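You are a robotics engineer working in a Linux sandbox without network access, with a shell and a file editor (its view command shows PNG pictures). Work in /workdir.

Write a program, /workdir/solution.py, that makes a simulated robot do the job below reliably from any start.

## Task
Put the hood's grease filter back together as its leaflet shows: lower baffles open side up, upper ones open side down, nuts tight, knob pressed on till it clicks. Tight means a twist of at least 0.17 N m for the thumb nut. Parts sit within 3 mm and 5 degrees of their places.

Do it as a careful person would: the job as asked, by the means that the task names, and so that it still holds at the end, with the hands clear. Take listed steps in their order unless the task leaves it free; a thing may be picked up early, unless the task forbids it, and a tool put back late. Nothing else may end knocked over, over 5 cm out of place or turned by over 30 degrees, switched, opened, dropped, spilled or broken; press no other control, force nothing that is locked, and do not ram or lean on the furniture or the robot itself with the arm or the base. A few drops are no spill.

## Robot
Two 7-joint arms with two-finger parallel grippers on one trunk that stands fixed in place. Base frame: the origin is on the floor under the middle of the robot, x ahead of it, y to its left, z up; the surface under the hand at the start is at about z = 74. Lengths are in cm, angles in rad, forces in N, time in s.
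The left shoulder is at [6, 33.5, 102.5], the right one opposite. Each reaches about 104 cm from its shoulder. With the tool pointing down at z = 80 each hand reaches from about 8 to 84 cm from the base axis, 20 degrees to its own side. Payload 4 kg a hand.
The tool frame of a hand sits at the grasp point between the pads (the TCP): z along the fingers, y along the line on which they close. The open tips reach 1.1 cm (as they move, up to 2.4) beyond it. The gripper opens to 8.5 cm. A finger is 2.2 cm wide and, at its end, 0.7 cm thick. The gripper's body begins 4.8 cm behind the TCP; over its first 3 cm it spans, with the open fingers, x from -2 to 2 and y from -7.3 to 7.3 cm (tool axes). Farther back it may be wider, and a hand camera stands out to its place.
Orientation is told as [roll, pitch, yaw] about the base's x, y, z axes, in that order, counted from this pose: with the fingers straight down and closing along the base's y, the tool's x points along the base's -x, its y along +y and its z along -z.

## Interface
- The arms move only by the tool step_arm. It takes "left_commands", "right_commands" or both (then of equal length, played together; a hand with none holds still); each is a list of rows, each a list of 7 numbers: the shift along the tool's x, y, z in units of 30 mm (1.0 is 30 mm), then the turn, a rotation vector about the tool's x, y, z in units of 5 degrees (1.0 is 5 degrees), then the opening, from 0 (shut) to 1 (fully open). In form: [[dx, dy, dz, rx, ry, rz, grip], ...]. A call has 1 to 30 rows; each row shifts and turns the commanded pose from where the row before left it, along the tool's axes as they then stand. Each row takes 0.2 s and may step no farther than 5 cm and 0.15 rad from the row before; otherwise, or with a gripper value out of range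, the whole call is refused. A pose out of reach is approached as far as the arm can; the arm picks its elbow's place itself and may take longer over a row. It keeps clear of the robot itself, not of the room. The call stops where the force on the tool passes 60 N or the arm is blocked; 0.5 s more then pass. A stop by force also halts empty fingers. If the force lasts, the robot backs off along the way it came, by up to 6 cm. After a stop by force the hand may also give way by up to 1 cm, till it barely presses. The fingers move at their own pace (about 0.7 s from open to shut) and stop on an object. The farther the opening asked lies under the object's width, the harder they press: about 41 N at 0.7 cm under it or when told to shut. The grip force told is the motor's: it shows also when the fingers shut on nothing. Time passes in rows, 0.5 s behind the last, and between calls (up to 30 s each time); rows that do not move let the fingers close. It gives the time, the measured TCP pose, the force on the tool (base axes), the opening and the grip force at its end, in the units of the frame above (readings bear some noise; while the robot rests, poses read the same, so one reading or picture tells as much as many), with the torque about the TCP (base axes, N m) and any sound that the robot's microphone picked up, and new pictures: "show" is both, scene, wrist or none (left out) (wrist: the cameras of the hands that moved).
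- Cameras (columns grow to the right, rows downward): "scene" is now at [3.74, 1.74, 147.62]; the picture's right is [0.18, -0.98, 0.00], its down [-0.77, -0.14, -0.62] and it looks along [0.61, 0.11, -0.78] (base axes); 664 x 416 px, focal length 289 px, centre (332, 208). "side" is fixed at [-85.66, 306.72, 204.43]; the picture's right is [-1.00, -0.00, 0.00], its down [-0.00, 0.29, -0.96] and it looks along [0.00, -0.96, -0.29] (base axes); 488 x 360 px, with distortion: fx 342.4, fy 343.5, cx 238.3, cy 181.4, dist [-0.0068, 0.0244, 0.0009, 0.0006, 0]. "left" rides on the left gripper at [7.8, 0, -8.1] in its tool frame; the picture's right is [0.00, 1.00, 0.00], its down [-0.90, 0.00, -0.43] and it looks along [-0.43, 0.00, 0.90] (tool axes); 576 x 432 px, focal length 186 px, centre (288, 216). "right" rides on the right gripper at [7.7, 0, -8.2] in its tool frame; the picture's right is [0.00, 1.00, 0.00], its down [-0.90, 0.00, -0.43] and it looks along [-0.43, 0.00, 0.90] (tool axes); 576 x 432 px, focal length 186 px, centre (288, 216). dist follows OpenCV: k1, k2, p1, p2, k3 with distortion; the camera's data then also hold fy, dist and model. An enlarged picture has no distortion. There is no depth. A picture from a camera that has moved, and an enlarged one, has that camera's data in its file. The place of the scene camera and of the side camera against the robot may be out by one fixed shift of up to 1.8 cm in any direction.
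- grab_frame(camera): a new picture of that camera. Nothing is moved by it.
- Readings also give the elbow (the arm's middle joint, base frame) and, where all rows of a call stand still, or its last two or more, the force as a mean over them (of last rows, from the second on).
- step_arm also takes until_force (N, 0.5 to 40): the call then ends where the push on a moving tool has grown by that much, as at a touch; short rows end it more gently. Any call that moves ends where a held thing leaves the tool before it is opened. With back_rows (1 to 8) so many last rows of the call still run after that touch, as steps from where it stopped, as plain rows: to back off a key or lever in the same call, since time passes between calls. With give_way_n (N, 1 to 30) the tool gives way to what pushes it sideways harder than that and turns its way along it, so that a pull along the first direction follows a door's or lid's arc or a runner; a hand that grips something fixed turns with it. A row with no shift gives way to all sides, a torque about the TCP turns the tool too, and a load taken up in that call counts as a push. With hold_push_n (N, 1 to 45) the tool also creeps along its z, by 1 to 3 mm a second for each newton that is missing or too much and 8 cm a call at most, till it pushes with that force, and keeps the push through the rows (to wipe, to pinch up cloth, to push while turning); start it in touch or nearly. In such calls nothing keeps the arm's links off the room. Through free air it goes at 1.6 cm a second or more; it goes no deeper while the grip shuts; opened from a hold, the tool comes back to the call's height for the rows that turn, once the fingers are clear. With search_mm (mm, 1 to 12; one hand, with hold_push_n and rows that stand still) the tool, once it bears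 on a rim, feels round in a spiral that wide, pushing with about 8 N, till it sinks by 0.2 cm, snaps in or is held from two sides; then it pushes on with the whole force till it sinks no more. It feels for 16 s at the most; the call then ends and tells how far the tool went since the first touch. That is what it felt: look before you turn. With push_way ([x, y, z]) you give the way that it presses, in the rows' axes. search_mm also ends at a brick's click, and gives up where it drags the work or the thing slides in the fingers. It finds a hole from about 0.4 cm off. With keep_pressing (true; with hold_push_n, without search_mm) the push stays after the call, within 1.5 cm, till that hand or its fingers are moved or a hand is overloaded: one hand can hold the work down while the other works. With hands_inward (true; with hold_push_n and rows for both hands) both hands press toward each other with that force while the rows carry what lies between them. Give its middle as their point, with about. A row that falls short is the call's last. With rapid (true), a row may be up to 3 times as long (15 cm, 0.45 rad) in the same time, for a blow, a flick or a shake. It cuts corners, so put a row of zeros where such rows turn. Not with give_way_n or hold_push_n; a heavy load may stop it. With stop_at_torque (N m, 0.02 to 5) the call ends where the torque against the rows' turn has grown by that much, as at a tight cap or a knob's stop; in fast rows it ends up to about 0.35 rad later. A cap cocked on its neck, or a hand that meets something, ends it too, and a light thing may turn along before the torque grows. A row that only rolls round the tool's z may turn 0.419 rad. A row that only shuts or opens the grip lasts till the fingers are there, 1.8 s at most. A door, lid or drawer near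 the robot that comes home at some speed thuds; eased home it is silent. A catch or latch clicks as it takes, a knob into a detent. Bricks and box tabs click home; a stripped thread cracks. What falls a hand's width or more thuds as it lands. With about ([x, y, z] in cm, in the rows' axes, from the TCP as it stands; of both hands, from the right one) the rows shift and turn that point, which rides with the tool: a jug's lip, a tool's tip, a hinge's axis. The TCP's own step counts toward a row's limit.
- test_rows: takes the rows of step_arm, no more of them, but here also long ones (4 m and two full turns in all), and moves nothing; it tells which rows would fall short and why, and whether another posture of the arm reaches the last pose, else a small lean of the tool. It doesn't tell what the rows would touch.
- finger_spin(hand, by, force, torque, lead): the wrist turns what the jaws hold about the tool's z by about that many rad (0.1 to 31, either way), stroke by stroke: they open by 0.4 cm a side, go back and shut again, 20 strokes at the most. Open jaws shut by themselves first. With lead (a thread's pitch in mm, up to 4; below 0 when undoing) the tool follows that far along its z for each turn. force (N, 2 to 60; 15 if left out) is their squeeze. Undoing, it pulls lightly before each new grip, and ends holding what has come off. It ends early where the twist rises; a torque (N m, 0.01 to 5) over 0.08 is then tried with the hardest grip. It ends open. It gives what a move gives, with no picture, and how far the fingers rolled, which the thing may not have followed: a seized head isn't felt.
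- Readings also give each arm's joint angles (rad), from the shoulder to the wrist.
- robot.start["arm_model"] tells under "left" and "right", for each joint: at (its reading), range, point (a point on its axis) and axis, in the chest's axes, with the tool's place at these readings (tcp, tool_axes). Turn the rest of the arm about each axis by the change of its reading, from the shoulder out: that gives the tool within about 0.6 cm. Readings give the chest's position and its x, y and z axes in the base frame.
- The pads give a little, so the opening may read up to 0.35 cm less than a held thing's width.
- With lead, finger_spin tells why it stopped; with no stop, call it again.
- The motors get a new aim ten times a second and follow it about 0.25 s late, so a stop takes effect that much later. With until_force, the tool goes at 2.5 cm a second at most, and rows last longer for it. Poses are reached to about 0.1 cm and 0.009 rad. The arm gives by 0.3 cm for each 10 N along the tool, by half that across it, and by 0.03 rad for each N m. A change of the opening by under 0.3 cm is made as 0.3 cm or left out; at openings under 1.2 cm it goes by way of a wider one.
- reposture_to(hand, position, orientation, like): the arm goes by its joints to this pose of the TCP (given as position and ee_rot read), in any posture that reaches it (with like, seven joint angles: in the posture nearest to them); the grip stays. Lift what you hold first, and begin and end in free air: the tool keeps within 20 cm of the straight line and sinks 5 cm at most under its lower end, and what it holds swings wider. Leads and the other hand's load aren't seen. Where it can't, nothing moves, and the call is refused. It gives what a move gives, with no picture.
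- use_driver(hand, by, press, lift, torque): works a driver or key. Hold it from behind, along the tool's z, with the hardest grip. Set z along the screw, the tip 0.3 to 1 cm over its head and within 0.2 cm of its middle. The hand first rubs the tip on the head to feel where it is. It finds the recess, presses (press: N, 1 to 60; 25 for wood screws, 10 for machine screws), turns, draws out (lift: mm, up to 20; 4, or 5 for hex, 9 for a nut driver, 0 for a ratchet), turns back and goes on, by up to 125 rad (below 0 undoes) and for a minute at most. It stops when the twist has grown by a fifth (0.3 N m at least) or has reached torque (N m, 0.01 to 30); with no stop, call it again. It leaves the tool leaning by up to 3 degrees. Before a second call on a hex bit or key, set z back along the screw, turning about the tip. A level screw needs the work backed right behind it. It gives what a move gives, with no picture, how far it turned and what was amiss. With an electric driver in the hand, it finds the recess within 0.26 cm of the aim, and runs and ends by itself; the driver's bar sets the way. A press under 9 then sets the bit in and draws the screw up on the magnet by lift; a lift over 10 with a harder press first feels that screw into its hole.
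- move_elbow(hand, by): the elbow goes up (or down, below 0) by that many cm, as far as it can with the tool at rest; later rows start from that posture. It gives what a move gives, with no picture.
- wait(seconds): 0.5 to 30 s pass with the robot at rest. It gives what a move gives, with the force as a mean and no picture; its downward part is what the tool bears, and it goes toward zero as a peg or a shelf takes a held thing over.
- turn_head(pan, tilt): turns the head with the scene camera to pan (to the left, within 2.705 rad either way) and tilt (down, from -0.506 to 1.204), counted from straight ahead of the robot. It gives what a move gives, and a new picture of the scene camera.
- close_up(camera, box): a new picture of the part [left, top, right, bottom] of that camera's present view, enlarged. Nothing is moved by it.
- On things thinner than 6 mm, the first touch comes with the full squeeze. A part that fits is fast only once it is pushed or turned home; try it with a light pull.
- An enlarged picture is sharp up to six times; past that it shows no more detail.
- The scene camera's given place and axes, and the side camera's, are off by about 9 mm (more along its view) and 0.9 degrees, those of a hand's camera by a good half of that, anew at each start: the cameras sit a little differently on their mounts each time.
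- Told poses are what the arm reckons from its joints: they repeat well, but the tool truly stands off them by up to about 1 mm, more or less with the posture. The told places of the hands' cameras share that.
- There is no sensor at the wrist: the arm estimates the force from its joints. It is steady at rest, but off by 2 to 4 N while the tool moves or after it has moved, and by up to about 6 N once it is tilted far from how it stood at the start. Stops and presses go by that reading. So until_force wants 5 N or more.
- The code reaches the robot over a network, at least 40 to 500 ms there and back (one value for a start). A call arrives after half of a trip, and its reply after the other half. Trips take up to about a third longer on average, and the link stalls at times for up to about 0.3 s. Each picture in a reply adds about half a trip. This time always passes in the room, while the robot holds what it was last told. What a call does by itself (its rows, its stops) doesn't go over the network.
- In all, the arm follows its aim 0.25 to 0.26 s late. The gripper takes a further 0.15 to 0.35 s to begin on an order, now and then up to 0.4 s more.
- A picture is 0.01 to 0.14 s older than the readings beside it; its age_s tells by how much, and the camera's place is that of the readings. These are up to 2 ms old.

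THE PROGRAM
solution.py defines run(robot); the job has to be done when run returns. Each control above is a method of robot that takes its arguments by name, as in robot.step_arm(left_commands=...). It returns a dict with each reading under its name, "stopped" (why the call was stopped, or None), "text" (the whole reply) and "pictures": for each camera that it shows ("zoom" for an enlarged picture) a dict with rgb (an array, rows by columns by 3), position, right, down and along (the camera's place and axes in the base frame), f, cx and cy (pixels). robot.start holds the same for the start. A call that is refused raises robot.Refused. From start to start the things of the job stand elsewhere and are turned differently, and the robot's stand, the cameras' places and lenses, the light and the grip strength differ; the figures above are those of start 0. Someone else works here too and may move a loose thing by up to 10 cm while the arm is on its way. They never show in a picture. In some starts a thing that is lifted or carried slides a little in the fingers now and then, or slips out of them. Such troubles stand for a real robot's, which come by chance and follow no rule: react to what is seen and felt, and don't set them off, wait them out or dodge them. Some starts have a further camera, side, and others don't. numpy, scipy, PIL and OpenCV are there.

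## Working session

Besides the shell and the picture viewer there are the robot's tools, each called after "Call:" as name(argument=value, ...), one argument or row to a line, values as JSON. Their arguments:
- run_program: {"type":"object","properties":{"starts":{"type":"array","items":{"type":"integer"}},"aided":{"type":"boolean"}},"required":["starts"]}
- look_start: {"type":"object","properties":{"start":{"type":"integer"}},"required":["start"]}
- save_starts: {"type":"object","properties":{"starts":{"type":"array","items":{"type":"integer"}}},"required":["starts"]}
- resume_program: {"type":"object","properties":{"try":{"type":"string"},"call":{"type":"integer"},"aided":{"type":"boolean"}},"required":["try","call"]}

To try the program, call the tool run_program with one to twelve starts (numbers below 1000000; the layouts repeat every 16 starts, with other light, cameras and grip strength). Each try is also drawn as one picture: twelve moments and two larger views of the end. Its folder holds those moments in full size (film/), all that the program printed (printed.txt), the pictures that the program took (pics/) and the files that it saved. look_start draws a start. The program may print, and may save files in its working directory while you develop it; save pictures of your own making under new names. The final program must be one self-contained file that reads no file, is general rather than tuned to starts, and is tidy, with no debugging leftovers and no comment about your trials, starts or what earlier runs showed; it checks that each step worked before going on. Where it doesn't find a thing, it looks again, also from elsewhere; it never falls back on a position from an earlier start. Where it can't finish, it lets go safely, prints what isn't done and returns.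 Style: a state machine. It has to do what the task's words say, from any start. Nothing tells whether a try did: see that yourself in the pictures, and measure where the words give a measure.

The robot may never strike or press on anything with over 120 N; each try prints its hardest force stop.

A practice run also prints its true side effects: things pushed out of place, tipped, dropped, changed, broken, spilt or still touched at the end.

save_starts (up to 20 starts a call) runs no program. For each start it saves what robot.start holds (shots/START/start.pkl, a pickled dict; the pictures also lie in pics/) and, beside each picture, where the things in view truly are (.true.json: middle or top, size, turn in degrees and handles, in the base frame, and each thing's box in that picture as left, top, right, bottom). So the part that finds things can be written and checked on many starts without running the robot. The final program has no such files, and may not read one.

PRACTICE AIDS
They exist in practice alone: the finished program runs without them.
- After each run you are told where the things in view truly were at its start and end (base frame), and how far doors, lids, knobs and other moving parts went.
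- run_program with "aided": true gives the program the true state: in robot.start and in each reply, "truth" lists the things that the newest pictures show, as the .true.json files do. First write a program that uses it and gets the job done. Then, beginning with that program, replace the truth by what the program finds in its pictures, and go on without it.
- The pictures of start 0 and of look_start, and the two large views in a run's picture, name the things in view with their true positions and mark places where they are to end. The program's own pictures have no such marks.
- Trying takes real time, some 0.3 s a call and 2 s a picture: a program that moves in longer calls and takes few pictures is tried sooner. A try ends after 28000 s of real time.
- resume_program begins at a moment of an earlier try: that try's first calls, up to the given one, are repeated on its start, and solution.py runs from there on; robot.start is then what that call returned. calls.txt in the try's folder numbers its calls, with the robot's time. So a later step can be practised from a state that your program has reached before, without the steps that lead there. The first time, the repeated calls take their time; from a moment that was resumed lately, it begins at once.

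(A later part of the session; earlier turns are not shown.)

```bash
cd /workdir; cat src/a_geometry.py src/b_parts.py src/c_vision.py
```

```text
"""Puts the hood's grease filter back together as its leaflet shows.

The parts are found with the hand cameras, by fitting edge models to the pictures. The far studs
lie beyond the reach of an upright hand, so the loose frame is drawn nearer for the work and pushed
back afterwards. Lengths are in cm, angles in rad, forces in N; poses are 4 x 4 matrices.
"""
import itertools
from dataclasses import dataclass
from functools import cached_property, lru_cache

import cv2
import numpy as np
from numpy.linalg import inv, norm
from scipy.spatial import ConvexHull
from scipy.spatial.transform import Rotation

SIDES = (-1, 1)
UP = np.array([0.0, 0.0, 1.0])


class Trouble(Exception):
    """A step did not go as expected; the state machine looks again and goes on from there."""


# ------------------------------------------------------------------ poses

def turn(vector):
    return Rotation.from_rotvec(vector).as_matrix()


def turn_vector(axes):
    return Rotation.from_matrix(axes[:3, :3]).as_rotvec()


def pose(position=(0, 0, 0), axes=np.eye(3)):
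    matrix = np.eye(4)
    matrix[:3, :3], matrix[:3, 3] = axes, position
    return matrix


def level(position, yaw=0.0):
    return pose(position, turn(yaw * UP))


def nudge(step):
    """The pose made of a shift (first three numbers) and a rotation vector (last three), or many at once."""
    matrix = np.tile(np.eye(4), (*step.shape[:-1], 1, 1))
    matrix[..., :3, :3], matrix[..., :3, 3] = turn(step[..., 3:]), step[..., :3]
    return matrix


def placed(matrix, points):
    return np.asarray(points) @ matrix[:3, :3].T + matrix[:3, 3]


def raised(matrix, height):
    return pose(height * UP) @ matrix


def yaw_of(matrix):
    return np.arctan2(matrix[1, 0], matrix[0, 0])


def tilt_of(matrix):
    return np.arccos(np.clip(matrix[2, 2], -1, 1))


def wrapped(angle, period=2 * np.pi):
    return (angle + period / 2) % period - period / 2


# ------------------------------------------------------------------ shapes

class Shape:
    """A union of boxes (x0, x1, y0, y1, z0, z1) and upright rods (x, y, radius, z0, z1).

    Holes (x, y, radius, z) only add their rims to the edges that a camera can see.
    """

    def __init__(self, boxes=(), rods=(), holes=()):
        self.boxes = np.sort(np.reshape(boxes, (-1, 3, 2)), axis=2)
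        self.rods = np.reshape(rods, (-1, 5))
        rims = [self._ring(x, y, radius, z) for x, y, radius, *ends in rods for z in ends]
        edges = np.concatenate([*self._box_edges(), *rims])
        points, _, first, second = edges.transpose(1, 0, 2)
        filled = sum(self.contains(points + 0.01 * (a * first + b * second)).astype(int)
                     for a in SIDES for b in SIDES)
        edges = np.concatenate([edges[filled % 2 == 1], *(self._ring(*hole) for hole in holes)])
        self.points, self.tangents = edges[:, 0], edges[:, 1]
        self.radius = norm(self.points, axis=1).max()
        self.half_length, self.half_width, self.height = self.points.max(axis=0)
        self.round = not len(self.boxes)

    def _box_edges(self):
        axes = np.eye(3)
        for box, (i, j, k) in itertools.product(self.boxes, ((0, 1, 2), (1, 2, 0), (2, 0, 1))):
            length = box[i, 1] - box[i, 0]
            count = int(np.clip(length / 0.25, 1, 28))
            for a, b in itertools.product(box[j], box[k]):
                along = box[i, 0] + length * (np.arange(count) + 0.5) / count
                points = np.outer(along, axes[i]) + a * axes[j] + b * axes[k]
                yield np.stack(np.broadcast_arrays(points, axes[i], axes[j], axes[k]), axis=1)

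    @staticmethod
    def _ring(x, y, radius, z):
        angles = np.linspace(0, 2 * np.pi, int(6 + 36 * radius), endpoint=False)
        outward = np.stack([np.cos(angles), np.sin(angles), 0 * angles], axis=1)
        parts = [x, y, z] + radius * outward, np.cross(UP, outward), outward, UP
        return np.stack(np.broadcast_arrays(*parts), axis=1)

    def edges(self, eye):
        """Points and tangents of the edges, with the rods' outlines as they show from the eye."""
        points, tangents = [self.points], [self.tangents]
        for x, y, radius, low, high in self.rods:
            bearing = np.arctan2(eye[1] - y, eye[0] - x)
            half = np.arccos(radius / max(np.hypot(eye[0] - x, eye[1] - y), radius))
            heights = np.arange(low + 0.1, high - 0.05, 0.15)
            for angle in (bearing - half, bearing + half):
                foot = [x + radius * np.cos(angle), y + radius * np.sin(angle), 0]
                points.append(foot + np.outer(heights, UP))
                tangents.append(np.tile(UP, (len(heights), 1)))
        return np.concatenate(points), np.concatenate(tangents)

    def distance(self, points):
        """Signed distance of each point from the shape."""
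        points = np.asarray(points)[:, None]
        beyond_boxes = np.maximum(self.boxes[..., 0] - points, points - self.boxes[..., 1])
        radial = norm(points[..., :2] - self.rods[:, :2], axis=2) - self.rods[:, 2]
        axial = np.maximum(self.rods[:, 3] - points[..., 2], points[..., 2] - self.rods[:, 4])
        beyond = np.concatenate([beyond_boxes, np.stack([radial, axial, np.minimum(axial, 0)], 2)], 1)
        outside = norm(np.maximum(beyond, 0), axis=2)
        return np.where(outside > 0, outside, beyond.max(axis=2)).min(axis=1)

    def contains(self, points):
        return self.distance(points) <= 0

    def headroom(self, points):
        """How far the points can come down before one of them meets the shape."""
        flat = points[:, None, :2]
        over_boxes = ((flat > self.boxes[:, :2, 0]) & (flat < self.boxes[:, :2, 1])).all(axis=2)
        over_rods = norm(flat - self.rods[:, :2], axis=2) < self.rods[:, 2]
        heights = points[:, 2:] - np.r_[self.boxes[:, 2, 1], self.rods[:, 4]]
        return heights[np.hstack([over_boxes, over_rods])].min(initial=np.inf)

    def hides(self, points, eye, skin=0.02):
        """Which of the points the shape hides from the eye."""
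        points = points[:, None]
        way = eye - points + 1e-9
        ends = (self.boxes[..., 0] + skin - points) / way, (self.boxes[..., 1] - skin - points) / way
        enter, leave = np.minimum(*ends).max(axis=2), np.maximum(*ends).min(axis=2)
        offset, flat = points[..., :2] - self.rods[:, :2], way[..., :2]
        speed = (flat ** 2).sum(axis=2)
        middle = -(offset * flat).sum(axis=2) / speed
        slack = middle ** 2 - ((offset ** 2).sum(axis=2) - (self.rods[:, 2] - skin) ** 2) / speed
        half = np.sqrt(np.maximum(slack, 0))
        ends = [(z - points[..., 2]) / way[..., 2] for z in (self.rods[:, 3] + skin, self.rods[:, 4] - skin)]
        enter = np.hstack([enter, np.maximum(middle - half, np.minimum(*ends))])
        leave = np.hstack([leave, np.minimum(middle + half, np.maximum(*ends))])
        return ((enter < leave) & (leave > 0) & (enter < 1)).any(axis=1)


@dataclass(eq=False)
class Thing:
    shape: Shape
    pose: np.ndarray

    @property
    def position(self):
        return self.pose[:3, 3]

    @property
    def middle(self):
        return placed(self.pose, self.shape.height / 2 * UP)

    def points(self):
        return placed(self.pose, self.shape.points)

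    def distance(self, points):
        return self.shape.distance(placed(inv(self.pose), points))

    def gap(self, other):
        return min(self.distance(other.points()).min(), other.distance(self.points()).min())

    def stray(self, place):
        """How far the thing's ends are from where they would be in that place, either way round."""
        ends = self.shape.points * ([0, 0, 1] if self.shape.round else 1)
        return min(norm(placed(self.pose, ends) - placed(place, ends * [way, way, 1]), axis=1).max() for way in SIDES)

    def landed(self, things):
        """The thing, brought straight down from above onto the first of the others that it meets."""
        fall = min(other.shape.headroom(placed(inv(other.pose), self.points())) for other in things)
        return Thing(self.shape, raised(self.pose, -fall))


# ------------------------------------------------------------------ the filter's parts

# Every part has its origin under its middle as it lies in the filter, and its length along x.
# The frame's x runs along the baffles, away from the robot.
TABLE_Z, BOARD_Z = 74.0, 75.2
RIM_Z, LEDGE_Z, POST_Z, STUD_Z = 2.23, 0.45, 2.03, 4.02
PIN_X, PITCH, WALL_X = 7.2, 4.2, 9.925
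STUD_X, STUD_Y = 8.81, 11.6
LOWER_ROWS = PITCH * np.array([-2, 2, -1, 0, 1])
UPPER_ROWS = PITCH * np.array([1.5, 0.5, -0.5, -1.5])

FRAME = Shape(
    boxes=[(-10.08, 10.08, 10.45 * s, 12.75 * s, 0, RIM_Z) for s in SIDES]
    + [(9.77 * s, 10.08 * s, -10.45, 10.45, 0, RIM_Z) for s in SIDES]
    + [(6.2 * s, 9.77 * s, -10.45, 10.45, 0, LEDGE_Z) for s in SIDES]
    + [(6.4 * s, 8.0 * s, y - 0.5, y + 0.5, LEDGE_Z, POST_Z) for s in SIDES for y in UPPER_ROWS],
    rods=[(PIN_X * s, y, 0.23, LEDGE_Z, 1.1) for s in SIDES for y in LOWER_ROWS]
    + [(PIN_X * s, y, 0.23, POST_Z, 2.65) for s in SIDES for y in UPPER_ROWS]
    + [(STUD_X * s, STUD_Y * t, 0.29, RIM_Z, STUD_Z - 0.13) for s in SIDES for t in SIDES])
KNOB_PIN = Shape(rods=[(0, 0, 0.4, 0, 0.8), (0, 0, 0.24, 0.8, 1.05)])
FLANGES = [(-9.5, 9.5, 1.335 * s, 1.5 * s, 0, 1.17) for s in SIDES]
LOWER = Shape(boxes=FLANGES + [(-9.5, 9.5, -1.335, 1.335, 0, 0.15)],
              holes=[(PIN_X * s, 0, 0.31, 0.15) for s in SIDES])
UPPER = Shape(boxes=FLANGES + [(-9.5, 9.5, -1.335, 1.335, 1.02, 1.17)],
              holes=[(PIN_X * s, 0, 0.31, 1.17) for s in SIDES])
BAR = Shape(boxes=[(-12.8, 12.8, -0.89, 0.89, 0, 0.87)], holes=[(STUD_Y * s, 0, 0.37, 0.87) for s in SIDES])
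NUT = Shape(rods=[(0, 0, 0.705, 0, 0.5), (0, 0, 1.233, 0.5, 1.4)], holes=[(0, 0, 0.32, z) for z in (0, 1.4)])
KNOB = Shape(rods=[(0, 0, 0.8, 0, 1.5), (0, 0, 1.15, 1.5, 2.41)])
NAMES = {LOWER: "lower baffle", UPPER: "upper baffle", BAR: "clamp bar", NUT: "thumb nut", KNOB: "knob"}


@dataclass(eq=False)
class Seat:
    """A part's place in the frame. The part meets its pins when it is the entry's height over it."""
    shape: Shape
    place: np.ndarray
    entry: float
    filled: bool = False
    forced: bool = False
    done: bool = False
    efforts: int = 0


def leaflet_seats(knob_side):
    return [*(Seat(LOWER, level((0, y, LEDGE_Z)), 1.6) for y in LOWER_ROWS),
            *(Seat(UPPER, level((0, y, POST_Z - 1.0)), 0.9) for y in UPPER_ROWS),
            *(Seat(BAR, level((STUD_X * s, 0, RIM_Z), np.pi / 2), 1.8) for s in (1, -1)),
            *(Seat(NUT, level((STUD_X * s, STUD_Y * t, RIM_Z + 0.9)), 0.9) for s in (1, -1) for t in SIDES),
            Seat(KNOB, level((0, STUD_Y * knob_side, RIM_Z)), 1.1)]


def frame_with(seats):
    """The frame and the parts in these seats as one shape."""
    boxes = [placed(seat.place, box.T).T for seat in seats for box in seat.shape.boxes]
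    rods = [(*seat.place[:2, 3], radius, *np.add(ends, seat.place[2, 3]))
            for seat in seats for _, _, radius, *ends in seat.shape.rods]
    return Shape([*FRAME.boxes, *boxes], [*FRAME.rods, *rods])


def kinds_of(shape):
    """An upper baffle is a lower one turned over."""
    return (LOWER, UPPER) if shape in (LOWER, UPPER) else (shape,)


def tip_length(opening):
    """How far the fingertips reach beyond the TCP at this opening."""
    return np.sqrt(5.75 ** 2 - (opening / 2 - 0.55) ** 2) - 3.3


@lru_cache(maxsize=None)
def gripper_shape(opening, with_camera=False):
    inner, tip = opening / 2, tip_length(opening)
    boxes = [(-2, 2, -7.3, 7.3, -8, -4.8), (-4, 4, -4.5, 4.5, -20, -7.8)]
    for s in SIDES:
        boxes += [(-1.1, 1.1, s * inner, s * (inner + 0.7), tip - 3.8, tip),
                  (-0.75, 0.75, s * (inner + 0.7), s * (inner + 0.95), tip - 1.4, tip - 1),
                  (-0.75, 0.75, s * (inner + 0.7), s * (inner + 1.35), tip - 2, tip - 1.4),
                  (-1.1, 1.1, s * (inner + 0.7), s * (inner + 1.9), tip - 4, tip - 2),
                  (-2, 2, s * inner / 2, s * (inner + 3), -4.8, tip - 3.6),
                  (-1.5, 1.5, s * inner, s * (inner + 4.5), -4.8, tip - 5.2)]
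    return Shape(boxes + [(4, 11, -4.5, 4.5, -13, -6)] * with_camera)


# ------------------------------------------------------------------ fitting shapes to pictures

DIRECTIONS = 8
EDGE_CONTRAST = 4.0


class View:
    """A hand camera's picture, with the camera's pose and the gripper that stands in front of it."""

    def __init__(self, picture, mount_error, gripper):
        axes = np.stack([picture[name] for name in ("right", "down", "along")], axis=1)
        self.told = pose(picture["position"], Rotation.from_matrix(axes).as_matrix())
        self.camera = self.told @ mount_error
        self.gripper = gripper
        self.focal = picture["f"]
        self.centre = np.array([picture["cx"], picture["cy"]]) - 0.5
        self.rgb = np.asarray(picture["rgb"])
        self.size = np.array(self.rgb.shape[1::-1])
        self.image = cv2.GaussianBlur(16 * np.sqrt(self.rgb.astype(np.float32) + 4), (0, 0), 0.7)

    def pixels(self, points):
        """Pixels of points that are given in the camera's axes."""
        return self.centre + self.focal * points[..., :2] / np.maximum(points[..., 2:], 0.1)

    def project(self, points):
        return self.pixels(placed(inv(self.camera), points))

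    def sees(self, points, things=()):
        pixels = self.project(points)
        seen = ((pixels > 3) & (pixels < self.size - 4)).all(axis=1)
        for thing in (self.gripper, *things):
            inward = inv(thing.pose)
            seen[seen] = ~thing.shape.hides(placed(inward, points[seen]), placed(inward, self.camera[:3, 3]))
        return seen

    def visible_edges(self, thing, others):
        points, tangents = thing.shape.edges(placed(inv(thing.pose), self.camera[:3, 3]))
        seen = self.sees(placed(thing.pose, points), [thing, *others])
        return points[seen], tangents[seen]

    def trace(self, to_camera, points, tangents):
        """Pixels of edge points, and the edges' normals there."""
        pixels = self.pixels(placed(to_camera, points))
        along = self.pixels(placed(to_camera, points + 0.01 * tangents)) - pixels
        return pixels, along[:, ::-1] * [1, -1] / (norm(along, axis=1, keepdims=True) + 1e-12)

    @cached_property
    def edge_distances(self):
        """For each direction, how far every pixel is from an edge that faces that way."""
        slopes = np.stack([cv2.Sobel(self.image, cv2.CV_32F, *order) for order in ((1, 0), (0, 1))])
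        strongest = (slopes ** 2).sum(axis=0).argmax(axis=2)
        dx, dy = np.take_along_axis(slopes, strongest[None, ..., None], axis=3)[..., 0]
        edges = cv2.Canny(dx.astype(np.int16), dy.astype(np.int16), 5 * EDGE_CONTRAST, 10 * EDGE_CONTRAST,
                          L2gradient=True) > 0
        facing = np.arctan2(dy, dx) * DIRECTIONS / np.pi
        masks = (edges & (abs(wrapped(facing - k, DIRECTIONS)) < 1) for k in range(DIRECTIONS))
        return np.minimum([cv2.distanceTransform(np.uint8(~mask), cv2.DIST_L2, 3) for mask in masks], 1000)

    def misses(self, poses, points, tangents):
        """For each of the poses, how many pixels each edge point is from a like edge of the picture."""
        to_camera = np.float32(inv(self.camera) @ poses).transpose(0, 2, 1)
        spots = np.float32(points) @ to_camera[:, :3, :3] + to_camera[:, 3:, :3]
        ways = np.float32(tangents) @ to_camera[:, :3, :3]
        ways = ways[..., :2] * spots[..., 2:] - spots[..., :2] * ways[..., 2:]
        facing = np.rint(np.arctan2(-ways[..., 0], ways[..., 1]) * (DIRECTIONS / np.pi)).astype(int) % DIRECTIONS
        pixels = np.clip(np.rint(self.pixels(spots)), 0, self.size - 1).astype(int)
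        return self.edge_distances[facing, pixels[..., 1], pixels[..., 0]]

    def nearest_edges(self, pixels, normals, width):
        """Offset and contrast of the likeliest edge along each normal, within about this many pixels."""
        offsets = np.arange(-np.ceil(2.5 * width) - 1, np.ceil(2.5 * width) + 1.1, 0.5)
        across = pixels[:, None] + normals[:, None] * offsets[:, None]
        along = normals[:, None, ::-1] * [1, -1]
        profile = np.mean([cv2.remap(self.image, np.float32(across + k * along), None, cv2.INTER_LINEAR,
                                     borderMode=cv2.BORDER_REPLICATE) for k in range(-2, 3)], axis=0)
        slope = norm(profile[:, 2:] - profile[:, :-2], axis=2)
        before, here, after = slope[:, :-2], slope[:, 1:-1], slope[:, 2:]
        contrast = np.where((here >= before) & (here > after), here, 0)
        peak = offsets[2:-2] + 0.25 * (before - after) / np.minimum(before - 2 * here + after, -1e-6)
        best = (np.sqrt(contrast) * np.exp(-0.5 * (offsets[2:-2] / width) ** 2)).argmax(axis=1)
        rows = np.arange(len(best))
        return np.clip(peak[rows, best], offsets[0], offsets[-1]), contrast[rows, best]

    def scale(self, thing):
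        """Pixels for a cm at the thing."""
        return self.focal / max(placed(inv(self.camera), thing.position)[2], 5.0)


def search(thing, views, spread, others):
    """The pose within about twice the spread (shift and turn in its own axes) that suits the edges best."""
    random = np.random.default_rng(0)
    edges = [(view, *view.visible_edges(thing, others)) for view in views]
    edges = [(view, *random.permutation(np.stack(seen, axis=1))[:250 // len(views)].transpose(1, 0, 2))
             for view, *seen in edges if len(seen[0]) >= 10]
    if not edges:
        return thing.pose
    reach = views[0].scale(thing) * max(spread[:3].max(), spread[3:].max() * thing.shape.radius)
    steps = random.uniform(-2, 2, (4000, 6)) * np.where(np.arange(4000) % 4, 1, 0.3)[:, None]
    for fineness in (0.2, 0.1, 0.05, 0.025, 0.012):
        poses = thing.pose @ nudge(steps * spread)
        misses = np.hstack([view.misses(poses, *seen) for view, *seen in edges]) / max(fineness * reach, 1.2)
        scores = (1 / (1 + misses ** 2)).mean(axis=1) - 0.003 * (steps ** 2)[:, spread > 0].sum(axis=1)
        best = steps[np.argsort(-scores)[:40]]
        steps = np.concatenate([best, np.repeat(best, 25, axis=0) + random.normal(0, fineness, (1000, 6))])
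    return thing.pose @ nudge(best[0] * spread)


def refine(thing, views, others, to_camera, start, spread, widths):
    """Robust least squares: the numbers for which the edges, put by to_camera(numbers, view), lie on the
    pictures' edges. The numbers are expected within the spread of zero. Also gives the share of edges found."""
    edges = [(view, *view.visible_edges(thing, others)) for view in views]
    edges = [entry for entry in edges if len(entry[1]) >= 10]
    numbers, found = np.array(start, float), 0.0
    for width in widths if edges else ():
        slopes, misses, weights, hits = [], [], [], []
        for view, points, tangents in edges:
            unit = max(1.0, 0.04 * view.scale(thing))
            pixels, normals = view.trace(to_camera(numbers, view), points, tangents)
            offsets, contrast = view.nearest_edges(pixels, normals, width * unit)
            moved = [view.pixels(placed(to_camera(numbers + 1e-3 * step, view), points))
                     for step in np.diag(spread)]
            slopes.append(1e3 * ((moved - pixels) * normals).sum(axis=2).T / unit)
            misses.append(offsets / unit)
            weights.append(np.clip(contrast / (2 * EDGE_CONTRAST), 0, 1) ** 2)
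            hits.append((abs(offsets) < 1.2 * unit) & (contrast > EDGE_CONTRAST))
        slopes, misses, weights = map(np.concatenate, (slopes, misses, weights))
        step, astray = np.zeros(len(spread)), numbers / np.maximum(spread, 1e-9)
        for _ in range(4):
            weighted = slopes.T * weights / (1 + ((misses - slopes @ step) / (0.4 * width)) ** 2)
            step = np.linalg.solve(weighted @ slopes + np.eye(len(step)), weighted @ misses - astray)
        numbers, found = numbers + step * spread, np.concatenate(hits).mean()
    return numbers, found


def fit(thing, views, spread, others):
    """The thing as the pictures show it, near where it is expected, and the share of its edges found."""
    spread = np.array(spread, float)
    others = [other for other in others if other is not thing]
    rough = Thing(thing.shape, search(thing, views, spread, others))
    offset = inv(thing.pose) @ rough.pose
    step, found = refine(rough, views, others, lambda numbers, view: inv(view.camera) @ thing.pose @ nudge(numbers),
                         np.r_[offset[:3, 3], turn_vector(offset)], spread, (2, 1.5, 1.2, 1, 1))
    return Thing(thing.shape, thing.pose @ nudge(step)), found


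def calibrate(frame, views, others):
    """The error of the camera's mount and the frame's pose, from views of the frame at several headings."""
    spread = np.r_[[0.5] * 3, [0.01] * 3, 1, 1, 0.05, 0.002, 0.002, 0.03, ([0.03] * 3 + [0.001] * 3) * len(views)]
    start = np.zeros(len(spread))
    for k, view in enumerate(views):
        seen, _ = fit(frame, [view], (0.6, 0.6, 0.4, 0.01, 0.01, 0.015), others)
        view.camera = frame.pose @ inv(seen.pose) @ view.camera
        offset = inv(view.told) @ view.camera
        start[12 + 6 * k:18 + 6 * k] = np.r_[offset[:3, 3], turn_vector(offset)]

    def to_camera(numbers, view):
        posture = numbers[12 + 6 * views.index(view):][:6]
        return inv(view.told @ nudge(numbers[:6] + posture)) @ frame.pose @ nudge(numbers[6:12])

    numbers, found = refine(frame, views, others, to_camera, start, spread, (2, 2, 1.5, 1, 1))
    worst_posture = abs(numbers[12:].reshape(-1, 6)[:, :3]).max()
    return nudge(numbers[:6]), frame.pose @ nudge(numbers[6:12]), found > 0.5 and worst_posture < 0.2
```

```bash
cd /workdir; cat src/d_survey.py src/e_arm.py
```

```text
# ------------------------------------------------------------------ finding the loose parts

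def log_colour(rgb):
    """Red and blue against green, and brightness, as logarithms: a colour cast only shifts them."""
    logs = np.log(np.asarray(rgb, np.float32) + 4)
    return np.stack([logs[..., 0] - logs[..., 1], logs[..., 2] - logs[..., 1], logs.mean(axis=-1)], axis=-1)


def wood_tint(frame, view):
    """The board's colour in this camera, as it shows through the empty frame."""
    points = placed(frame.pose, [(x, y, 0) for x in np.arange(-4, 4, 0.4) for y in np.arange(-8, 8, 0.4)])
    columns, rows = np.rint(view.project(points[view.sees(points, [frame])])).astype(int).T
    return np.median(log_colour(view.rgb[rows, columns]), axis=0)[:2]


def tipped_over(shape, upright, tip):
    """The pose of a part that is turned about its middle by this rotation vector and rests on the same ground."""
    axes = turn(tip) @ upright[:3, :3]
    position = upright[:3, 3] - axes[:, 2] * shape.height / 2
    return pose((*position[:2], upright[2, 3] - (shape.points @ axes[2]).min()), axes)


class Bench:
    """The table and the board on it. The leaflets stand right behind the board."""

    def __init__(self, board_outline, table_outline):
        centre, size, degrees = cv2.minAreaRect(np.float32(board_outline))
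        quarters = int(round(degrees / 90))
        self.pose = level((*centre, BOARD_Z), np.radians(degrees - 90 * quarters))
        self.half_size = x, y = np.roll(size, quarters) / 2
        self.board = Thing(Shape([(-x, x, -y, y, TABLE_Z - BOARD_Z, 0)]), self.pose)
        self.surroundings = Thing(Shape([(-80, x + 2, -80, 80, TABLE_Z - BOARD_Z - 5, TABLE_Z - BOARD_Z),
                                         (x + 2, x + 12, -80, 80, -5, 40)]), self.pose)
        outline = np.concatenate([table_outline, self.board.points()[:, :2]])
        in_front = (outline - centre) @ self.pose[:2, 0] < x + 2
        self.table_edges = ConvexHull(outline[in_front]).equations

    def beyond_table(self, points):
        return (points[..., :2] @ self.table_edges[:, :2].T + self.table_edges[:, 2]).max(axis=-1)

    def beyond_board(self, points):
        return (abs(placed(inv(self.pose), points)[..., :2]) - self.half_size).max(axis=-1)

    def outward(self, point):
        """The way across the board's nearest edge."""
        local = placed(inv(self.pose), point)[:2]
        axis = (abs(local) - self.half_size).argmax()
        return np.sign(local[axis]) * self.pose[:3, axis]

    def rests(self, shape, where):
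        """The ways in which a part may lie about there: on the board, on the table, or tipped over the edge."""
        flat = level((*where[:2, 3], BOARD_Z), yaw_of(where))
        beyond, overhang = self.beyond_board(flat[:3, 3]), self.beyond_board(placed(flat, shape.points))
        rests = [flat] * int(beyond < 1) + [raised(flat, TABLE_Z - BOARD_Z)] * int(beyond > -1)
        if overhang.min() < 1.5 and beyond > -1:
            hinge = np.cross(UP, self.outward(flat[:3, 3]))
            rests += [tipped_over(shape, raised(flat, TABLE_Z - BOARD_Z), angle * hinge)
                      for angle in ((1.0, 1.5) if shape.round else (0.15, 0.3, 0.45))]
        return rests

    def free_spots(self, part, obstacles, room):
        """Level places for the part that are this far from all obstacles, the nearest first."""
        shape, grid = part.shape, np.arange(-30, 30.1, 1.5)
        middles = part.position + [(x, y, 0) for x in grid for y in grid]
        reach = shape.half_length - shape.half_width
        spots = []
        for yaw in {yaw_of(part.pose), np.pi / 2} if reach > 1 else {0}:
            spine = middles[:, None] + np.outer(np.linspace(-reach, reach, int(reach) + 1), turn(yaw * UP)[:, 0])
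            beyond = self.beyond_board(spine)
            on_board = beyond.max(axis=1) < -shape.half_width - 1
            free = on_board | (beyond.min(axis=1) > shape.half_width + 2.5)
            free &= self.beyond_table(spine).max(axis=1) < -shape.half_width - 2
            spine[..., 2] = np.where(on_board, BOARD_Z, TABLE_Z)[:, None]
            for thing in obstacles:
                gaps = thing.distance(spine[free].reshape(-1, 3) + UP).reshape(-1, spine.shape[1])
                free[free] = gaps.min(axis=1) > shape.half_width + room
            spots += [level(middle, yaw) for middle in spine[free].mean(axis=1)]
        return sorted(spots, key=lambda spot: norm(spot[:2, 3] - part.position[:2]))


class Plan:
    """The table from above, put together from views and sorted by material."""

    CELL, CORNER, CELLS = 0.25, np.array([20.0, -68.0]), (544, 288)
    TINTS = {"wood": (0, 0), "table": (-0.24, 0.06), "steel": (-0.11, 0.19), "brass": (0.1, -0.6)}

    def __init__(self, tinted_views, screens=()):
        rows, columns = np.indices(self.CELLS)
        self.ground = self.place(np.stack([columns, rows], axis=-1))
        colour, steepest = np.zeros((*self.CELLS, 3), np.float32), np.zeros(self.CELLS)
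        for view, tint in tinted_views:
            coarse = self.ground[::4, ::4]
            seen = cv2.erode(np.uint8(view.sees(coarse.reshape(-1, 3), screens)).reshape(coarse.shape[:2]), None)
            sight = view.camera[:3, 3] - self.ground
            steep = sight[..., 2] / norm(sight, axis=2) * np.kron(seen, np.ones((4, 4)))
            flat = cv2.remap(view.rgb, np.float32(view.project(self.ground)), None, cv2.INTER_LINEAR)
            here = log_colour(cv2.GaussianBlur(flat, (0, 0), 0.7)) - [*tint, 0]
            here[..., 2] -= np.median(here[steep > 0.7][:, 2])
            colour[steep > steepest] = here[steep > steepest]
            steepest = np.maximum(steep, steepest)
        nearest = norm(colour[..., None, :2] - np.array(list(self.TINTS.values())), axis=3).argmin(axis=2)
        self.masks = {name: (nearest == k) & (steepest > 0.5) for k, name in enumerate(self.TINTS)}
        self.masks["black"] = (colour[..., 2] < -0.7) & (colour[..., 1] > 0.05) & (steepest > 0.5)
        self.masks["steel"] &= ~self.masks["black"]

    def place(self, cells):
        flat = self.CORNER + self.CELL * np.asarray(cells)
        return np.concatenate([flat, np.full_like(flat[..., :1], BOARD_Z + 0.5)], axis=-1)

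    def patch(self, material, joined_over):
        """Points of the material's largest patch, with gaps of that width bridged."""
        mask = cv2.morphologyEx(np.uint8(self.masks[material]), cv2.MORPH_OPEN, np.ones((5, 5)))
        bridge = np.ones((int(joined_over / self.CELL),) * 2)
        _, labels, stats, _ = cv2.connectedComponentsWithStats(cv2.dilate(mask, bridge))
        if len(stats) < 2:
            raise Trouble(f"the {material} was not found")
        return self.ground[(labels == 1 + stats[1:, cv2.CC_STAT_AREA].argmax()) & (mask > 0)][:, :2]

    def keep(self, cells):
        self.masks = {name: mask & cells for name, mask in self.masks.items()}

    def around(self, where, length, width):
        """The cells outside of a rectangle."""
        local = abs(placed(inv(where), self.ground))
        return (local[..., 0] > length / 2) | (local[..., 1] > width / 2)

    def find(self, mask, shape, least):
        """Scores and poses of the mask's patches that have this shape's size, best first."""
        length, width = 2 * shape.half_length - 0.2, 2 * shape.half_width - 0.1
        reach = np.arange(-length / 2 - 1.5, length / 2 + 1.6, self.CELL)
        x, y = np.meshgrid(reach - reach.mean(), reach - reach.mean())
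        yaws = [0.0] if shape.round else np.radians(np.arange(-88, 92, 4))
        kernels = []
        for yaw in yaws:
            beyond = np.maximum(abs(x * np.cos(yaw) + y * np.sin(yaw)) - length / 2,
                                abs(y * np.cos(yaw) - x * np.sin(yaw)) - width / 2)
            inside, border = beyond <= 0, (beyond > 0.3) & (beyond < 1.0)
            kernels.append(inside / inside.sum() - 0.6 * border / border.sum())
        mask, found = np.float32(mask), []
        while True:
            scores = np.stack([cv2.filter2D(mask, -1, k, borderType=cv2.BORDER_CONSTANT) for k in kernels])
            k, row, column = np.unravel_index(scores.argmax(), scores.shape)
            if scores[k, row, column] < least:
                return found
            found.append((scores[k, row, column], level(self.place((column, row)), yaws[k])))
            mask *= self.around(found[-1][1], length + 1.5, width + 1.2)


def best_fit(guesses, views, others, enough=0.85):
    """Of the guesses (a thing and its spread each), the one that suits the pictures best, and how well."""
    best, best_share = None, -1
    for thing, spread in guesses:
        seen, share = fit(thing, views, spread, others)
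        if share > best_share + 0.02:
            best, best_share = seen, share
        if share > enough:
            break
    return best, best_share


def usual_guesses(shape, where, bench):
    """The part lying about there on the bench, right way up or tipped over the board's edge."""
    for rest in bench.rests(shape, where):
        tipped = tilt_of(rest) > 0.1
        if shape.round:
            spread = (0.7, 0.7, 0.6, 0.2, 0.2, 0) if tipped else (0.8, 0.8, 0.08, 0, 0, 0)
        else:
            spread = (0.7, 0.5, 0.2, 0.06, 0.02, 0.04) if tipped else (0.7, 0.5, 0.08, 0.005, 0.005, 0.04)
        yield Thing(shape, rest), spread


def identify(part, views, bench, others):
    """What a part is and how it lies on the bench that was seen only roughly, and how well that suits the pictures."""
    guesses = list(usual_guesses(kinds_of(part.shape)[-1], part.pose, bench))
    plain = best_fit(guesses, views, others)
    if part.shape is BAR:
        return plain
    if part.shape.round:
        guesses = [(Thing(part.shape, tipped_over(part.shape, thing.pose, [np.pi, 0, 0])), spread)
                   for thing, spread in guesses if tilt_of(thing.pose) < 0.1]
    else:
        guesses = usual_guesses(LOWER, part.pose, bench)
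    # The hollow side of a part shows all the edges of its plain side and more, so it wins a near tie.
    hollow = best_fit(guesses, views, others)
    return hollow if hollow[1] > plain[1] - 0.06 else plain


def fallen_guesses(part, ground):
    """The part as it may lie about there after a fall: on other things, on its side or upside down."""
    def landed(shape, tip):
        return Thing(shape, tipped_over(shape, level(part.middle, yaw_of(part.pose)), tip)).landed(ground)

    if part.shape.round:
        tips = [turn(bearing * UP)[:, 0] * tilt for tilt in np.linspace(0, np.pi, 7)
                for bearing in np.linspace(0, 2 * np.pi, int(1 + 9 * np.sin(tilt)), endpoint=False)]
        return [(landed(part.shape, tip), (0.4, 0.4, 0.4, 0.2, 0.2, 0)) for tip in tips]
    along, across = level((0, 0, 0), yaw_of(part.pose))[:3, :2].T
    guesses = []
    for shape, roll in itertools.product(kinds_of(part.shape), np.linspace(-1.5, 1.5, 7)):
        if shape is part.shape or abs(roll) < 1.2:
            pitched = (landed(shape, turn_vector(turn(pitch * across) @ turn(roll * along)))
                       for pitch in np.linspace(-0.2, 0.2, 9))
            guesses.append((min(pitched, key=lambda thing: thing.middle[2]), (0.4, 0.4, 0.4, 0.15, 0.04, 0.03)))
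    return guesses


def find_fallen(part, views, ground):
    return best_fit(fallen_guesses(part, ground), views, ground[1:], enough=1)


def loose_parts(tinted_views, bench, assembly):
    """The parts that lie about the frame, roughly placed."""
    frame = assembly[0]
    plan = Plan(tinted_views, assembly)
    open_ground = (bench.beyond_table(plan.ground) < -0.7) & plan.around(frame.pose, 21, 26.5)
    plan.keep(open_ground)
    parts = []
    for material, shape, least in (("steel", LOWER, 0.4), ("black", BAR, 0.5)):
        for _, where in plan.find(plan.masks[material], shape, least):
            view = min((view for view, _ in tinted_views), key=lambda view: norm(view.camera[:3, 3] - where[:3, 3]))
            parts.append(identify(Thing(shape, where), [view], bench, assembly)[0])
            open_ground &= plan.around(parts[-1].pose, 2 * shape.half_length + 2.5, 2 * shape.half_width + 2.5)
    open_ground &= placed(inv(bench.pose), plan.ground)[..., 0] < bench.half_size[0] - 1.5
    singles = [Plan([entry], assembly) for entry in tinted_views]
    for material, shape, most in (("brass", NUT, 5), ("black", KNOB, 1)):
        spots = [spot for single in singles for spot in single.find(single.masks[material] & open_ground, shape, 0.25)]
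        kept = []
        for _, where in sorted(spots, key=lambda spot: -spot[0]):
            if all(norm(where[:2, 3] - other.position[:2]) > 2.3 for other in kept):
                kept.append(Thing(shape, bench.rests(shape, where)[0]))
        parts += kept[:most]
    return parts


# ------------------------------------------------------------------ the arms

FULL_OPENING = 8.53
TIP = 2.4
DOWNWARD = np.diag([1.0, -1.0, -1.0])


def hand_pose(tips, heading, lean=0.0):
    """The TCP's pose with the fingertips here, the camera toward the heading and the fingers leaning that way."""
    return pose(tips, turn(heading * UP) @ turn([0, -lean, 0]) @ DOWNWARD) @ pose([0, 0, -TIP])


def tips_of(tool):
    return placed(tool, [0, 0, TIP])


def drawn_back(tool, length):
    return tool @ pose([0, 0, -length])


def swing_and_heading(tool):
    """The tool's lean from straight down as a rotation vector, and its heading once that lean is undone."""
    axis = np.array([tool[1, 2], -tool[0, 2], 0])
    swing = axis / max(norm(axis), 1e-9) * np.arccos(np.clip(-tool[2, 2], -1, 1))
    return swing, np.arctan2(tool[1, 0] + tool[0, 1], tool[0, 0] - tool[1, 1])


class Arm:
    """One arm: it keeps track of the commanded pose and turns target poses into rows."""

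    REACH, WRIST_LENGTH, ROLL_RANGE, LEAN_RANGE, ELBOW_ROOM = 72.5, 31.0, 2.55, 1.1, 42.0

    def __init__(self, robot, name):
        self.robot, self.name = robot, name
        self.side = 1 if name == "left" else -1
        self.shoulder = np.array([6, 33.5 * self.side, 102.5])
        self.reply = robot.start
        self.aim, self.opening = self.tool, min(self.width, FULL_OPENING)
        self.mount_error, self.wood_tint = np.eye(4), None
        self.camera_mount = inv(self.tool) @ View(robot.start["pictures"][name], np.eye(4), None).told

    def reading(self, name):
        return self.reply[f"{self.name}_{name}"]

    @property
    def tool(self):
        axes = Rotation.from_euler("xyz", self.reading("ee_rot")).as_matrix() @ np.diag([-1, 1, -1])
        return pose(self.reading("position"), axes)

    @property
    def width(self):
        return self.reading("gripper_width")

    def bearing(self, tool):
        return np.arctan2(tool[1, 3] - self.shoulder[1], tool[0, 3] - self.shoulder[0])

    def roll(self, tool, near=0.0):
        """The heading against the arm's own direction, which is about what the last joint takes."""
        return near + wrapped(swing_and_heading(tool)[1] - self.bearing(tool) - near)

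    def stretch(self, tool):
        return norm(placed(tool, [0, 0, -self.WRIST_LENGTH]) - self.shoulder)

    def strain(self, *tools):
        """How awkward the worst of these poses is; infinite if one is out of reach."""
        stretches, roll = [self.stretch(tool) for tool in tools], max(abs(self.roll(tool)) for tool in tools)
        lean = max(np.arccos(np.clip(-tool[2, 2], -1, 1)) for tool in tools)
        if min(stretches) < 30 or max(stretches) > self.REACH or roll > self.ROLL_RANGE or lean > self.LEAN_RANGE:
            return np.inf
        crossing = max(0, *(-self.side * tool[1, 3] for tool in tools))
        return (max(stretches) / self.REACH) ** 12 + (roll / self.ROLL_RANGE) ** 4 + crossing / 15

    def within_reach(self, tool):
        """The pose, moved toward the shoulder as far as needed."""
        while self.stretch(tool) > self.REACH - 1 and norm(self.shoulder[:2] - tool[:2, 3]) > 30:
            tool = pose((self.shoulder - tool[:3, 3]) * [0.01, 0.01, 0]) @ tool
        return tool

    def path(self, targets, stride):
        """Poses through the targets, with the tips on straight lines and the roll kept off its limit."""
        roll = self.roll(self.aim, near=-self.side * self.reading("joint angles")[6])
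        stops = []
        for tool in (self.aim, *targets):
            straight_on = not stops or abs(self.roll(tool, near=roll) - roll) < 0.5
            roll = self.roll(tool, near=roll if straight_on else 0)
            stops.append(np.r_[tips_of(tool), swing_and_heading(tool)[0], self.bearing(tool) + roll])
        poses = []
        for start, end in zip(stops, stops[1:]):
            step = end - start
            count = int(max(norm(step[:3]) / stride, (norm(step[3:6]) + abs(step[6])) / 0.12)) + 1
            poses += [pose(at[:3], turn(at[3:6])) @ hand_pose((0, 0, 0), at[6])
                      for at in np.linspace(start, end, count + 1)[1:]]
        return poses

    def run_rows(self, poses, **options):
        """Runs the rows through these poses and goes on from where the tool then is. Tells whether they ended
        at a touch that was asked for."""
        steps = [inv(a) @ b for a, b in zip([self.aim, *poses], poses)]
        rows = [[*map(float, step[:3, 3] / 3), *map(float, np.degrees(turn_vector(step)) / 5),
                 float(self.opening / FULL_OPENING)] for step in steps]
        self.reply = self.robot.step_arm(**{f"{self.name}_commands": rows}, **options)
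        self.aim, stopped = self.tool, self.reply["stopped"]
        if stopped and "as much as was asked" not in stopped:
            raise Trouble(stopped)
        return bool(stopped)

    def play(self, poses, **options):
        """Like run_rows, but the last pose has to be reached, and stays the aim."""
        if self.run_rows(poses, **options):
            return True
        if norm(self.tool[:3, 3] - poses[-1][:3, 3]) > 1:
            raise Trouble(f"the {self.name} arm fell short of its aim")
        self.aim = poses[-1]
        return False

    def move(self, *targets, stride=3.5, rest=0, **options):
        """Moves through the targets. Tells whether a touch that was asked for ended the move."""
        poses = self.path(targets, stride)
        poses += poses[-1:] * rest
        for part in np.array_split(poses, -(-len(poses) // (30 if options else 20))):
            if self.play(list(part), **options):
                return True
            if self.side * self.reading("elbow")[1] > self.ELBOW_ROOM and self.tool[2, 3] > BOARD_Z + 7:
                self.raise_elbow()
        return False

    def settle(self, target):
        """Moves to the target through free air, and corrects the aim if it has drifted."""
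        self.move(target, stride=1.5, rest=1)
        shift, twist = tips_of(self.tool) - tips_of(target), turn_vector(self.tool @ inv(target))
        if abs(shift).max() > 0.07 or abs(twist).max() > 0.007:
            self.aim = self.tool
            self.play([target] * 2)

    def set_opening(self, opening):
        self.opening = opening
        self.play([self.aim])

    def press(self, force):
        """Pushes along the fingers with this force and draws back. Tells whether a click was heard."""
        self.run_rows([self.aim] * 20, hold_push_n=force)
        heard = "heard" in self.reply["text"]
        self.draw_back()
        return heard

    def draw_back(self):
        self.run_rows([drawn_back(self.aim, length) for length in (1.5, 3, 4.5, 4.5)])

    def raise_elbow(self):
        self.reply = self.robot.move_elbow(hand=self.name, by=15)

    def spin(self, **options):
        """Turns what is between the jaws, stroke by stroke. Gives the reason why that stopped, if any."""
        self.reply = self.robot.finger_spin(hand=self.name, **options)
        self.aim, self.opening = self.tool, self.width
        return self.reply["stopped"] or ""

    def look(self, points=None):
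        """A picture from the hand's camera, enlarged to these points if there are any."""
        if points is None:
            picture = self.robot.grab_frame(camera=self.name)["pictures"][self.name]
        else:
            picture = self.robot.close_up(camera=self.name, box=self.box_round(points))["pictures"]["zoom"]
        return View(picture, self.mount_error, Thing(gripper_shape(round(self.width, 1)), self.tool))

    def box_round(self, points):
        whole = View(self.robot.start["pictures"][self.name], np.eye(4), None)
        whole.camera = self.tool @ self.camera_mount @ self.mount_error
        pixels = np.clip(whole.project(points), 0, whole.size)
        low, high = pixels.min(axis=0), pixels.max(axis=0)
        size = whole.size * np.clip(1.1 * ((high - low) / whole.size).max(), 0.2, 1)
        corner = np.clip((low + high - size) / 2, 0, whole.size - size)
        return [int(round(value)) for value in (*corner, *(corner + size))]

    def look_at(self, thing, margin):
        corners = np.array(list(itertools.product(SIDES, SIDES, [0]))) * margin
        return self.look((thing.points()[::5, None] + corners).reshape(-1, 3))

    def viewpoint(self, point, distance, heading=0.0, lean=0.3):
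        """The pose from which the camera sees the point clear of the fingers."""
        tool = hand_pose((0, 0, 0), heading, lean)
        camera = tool @ self.camera_mount
        sight = camera[:3, :3] @ [0, -0.31, 0.95]
        return self.within_reach(pose(point - distance * sight - camera[:3, 3]) @ tool)
```

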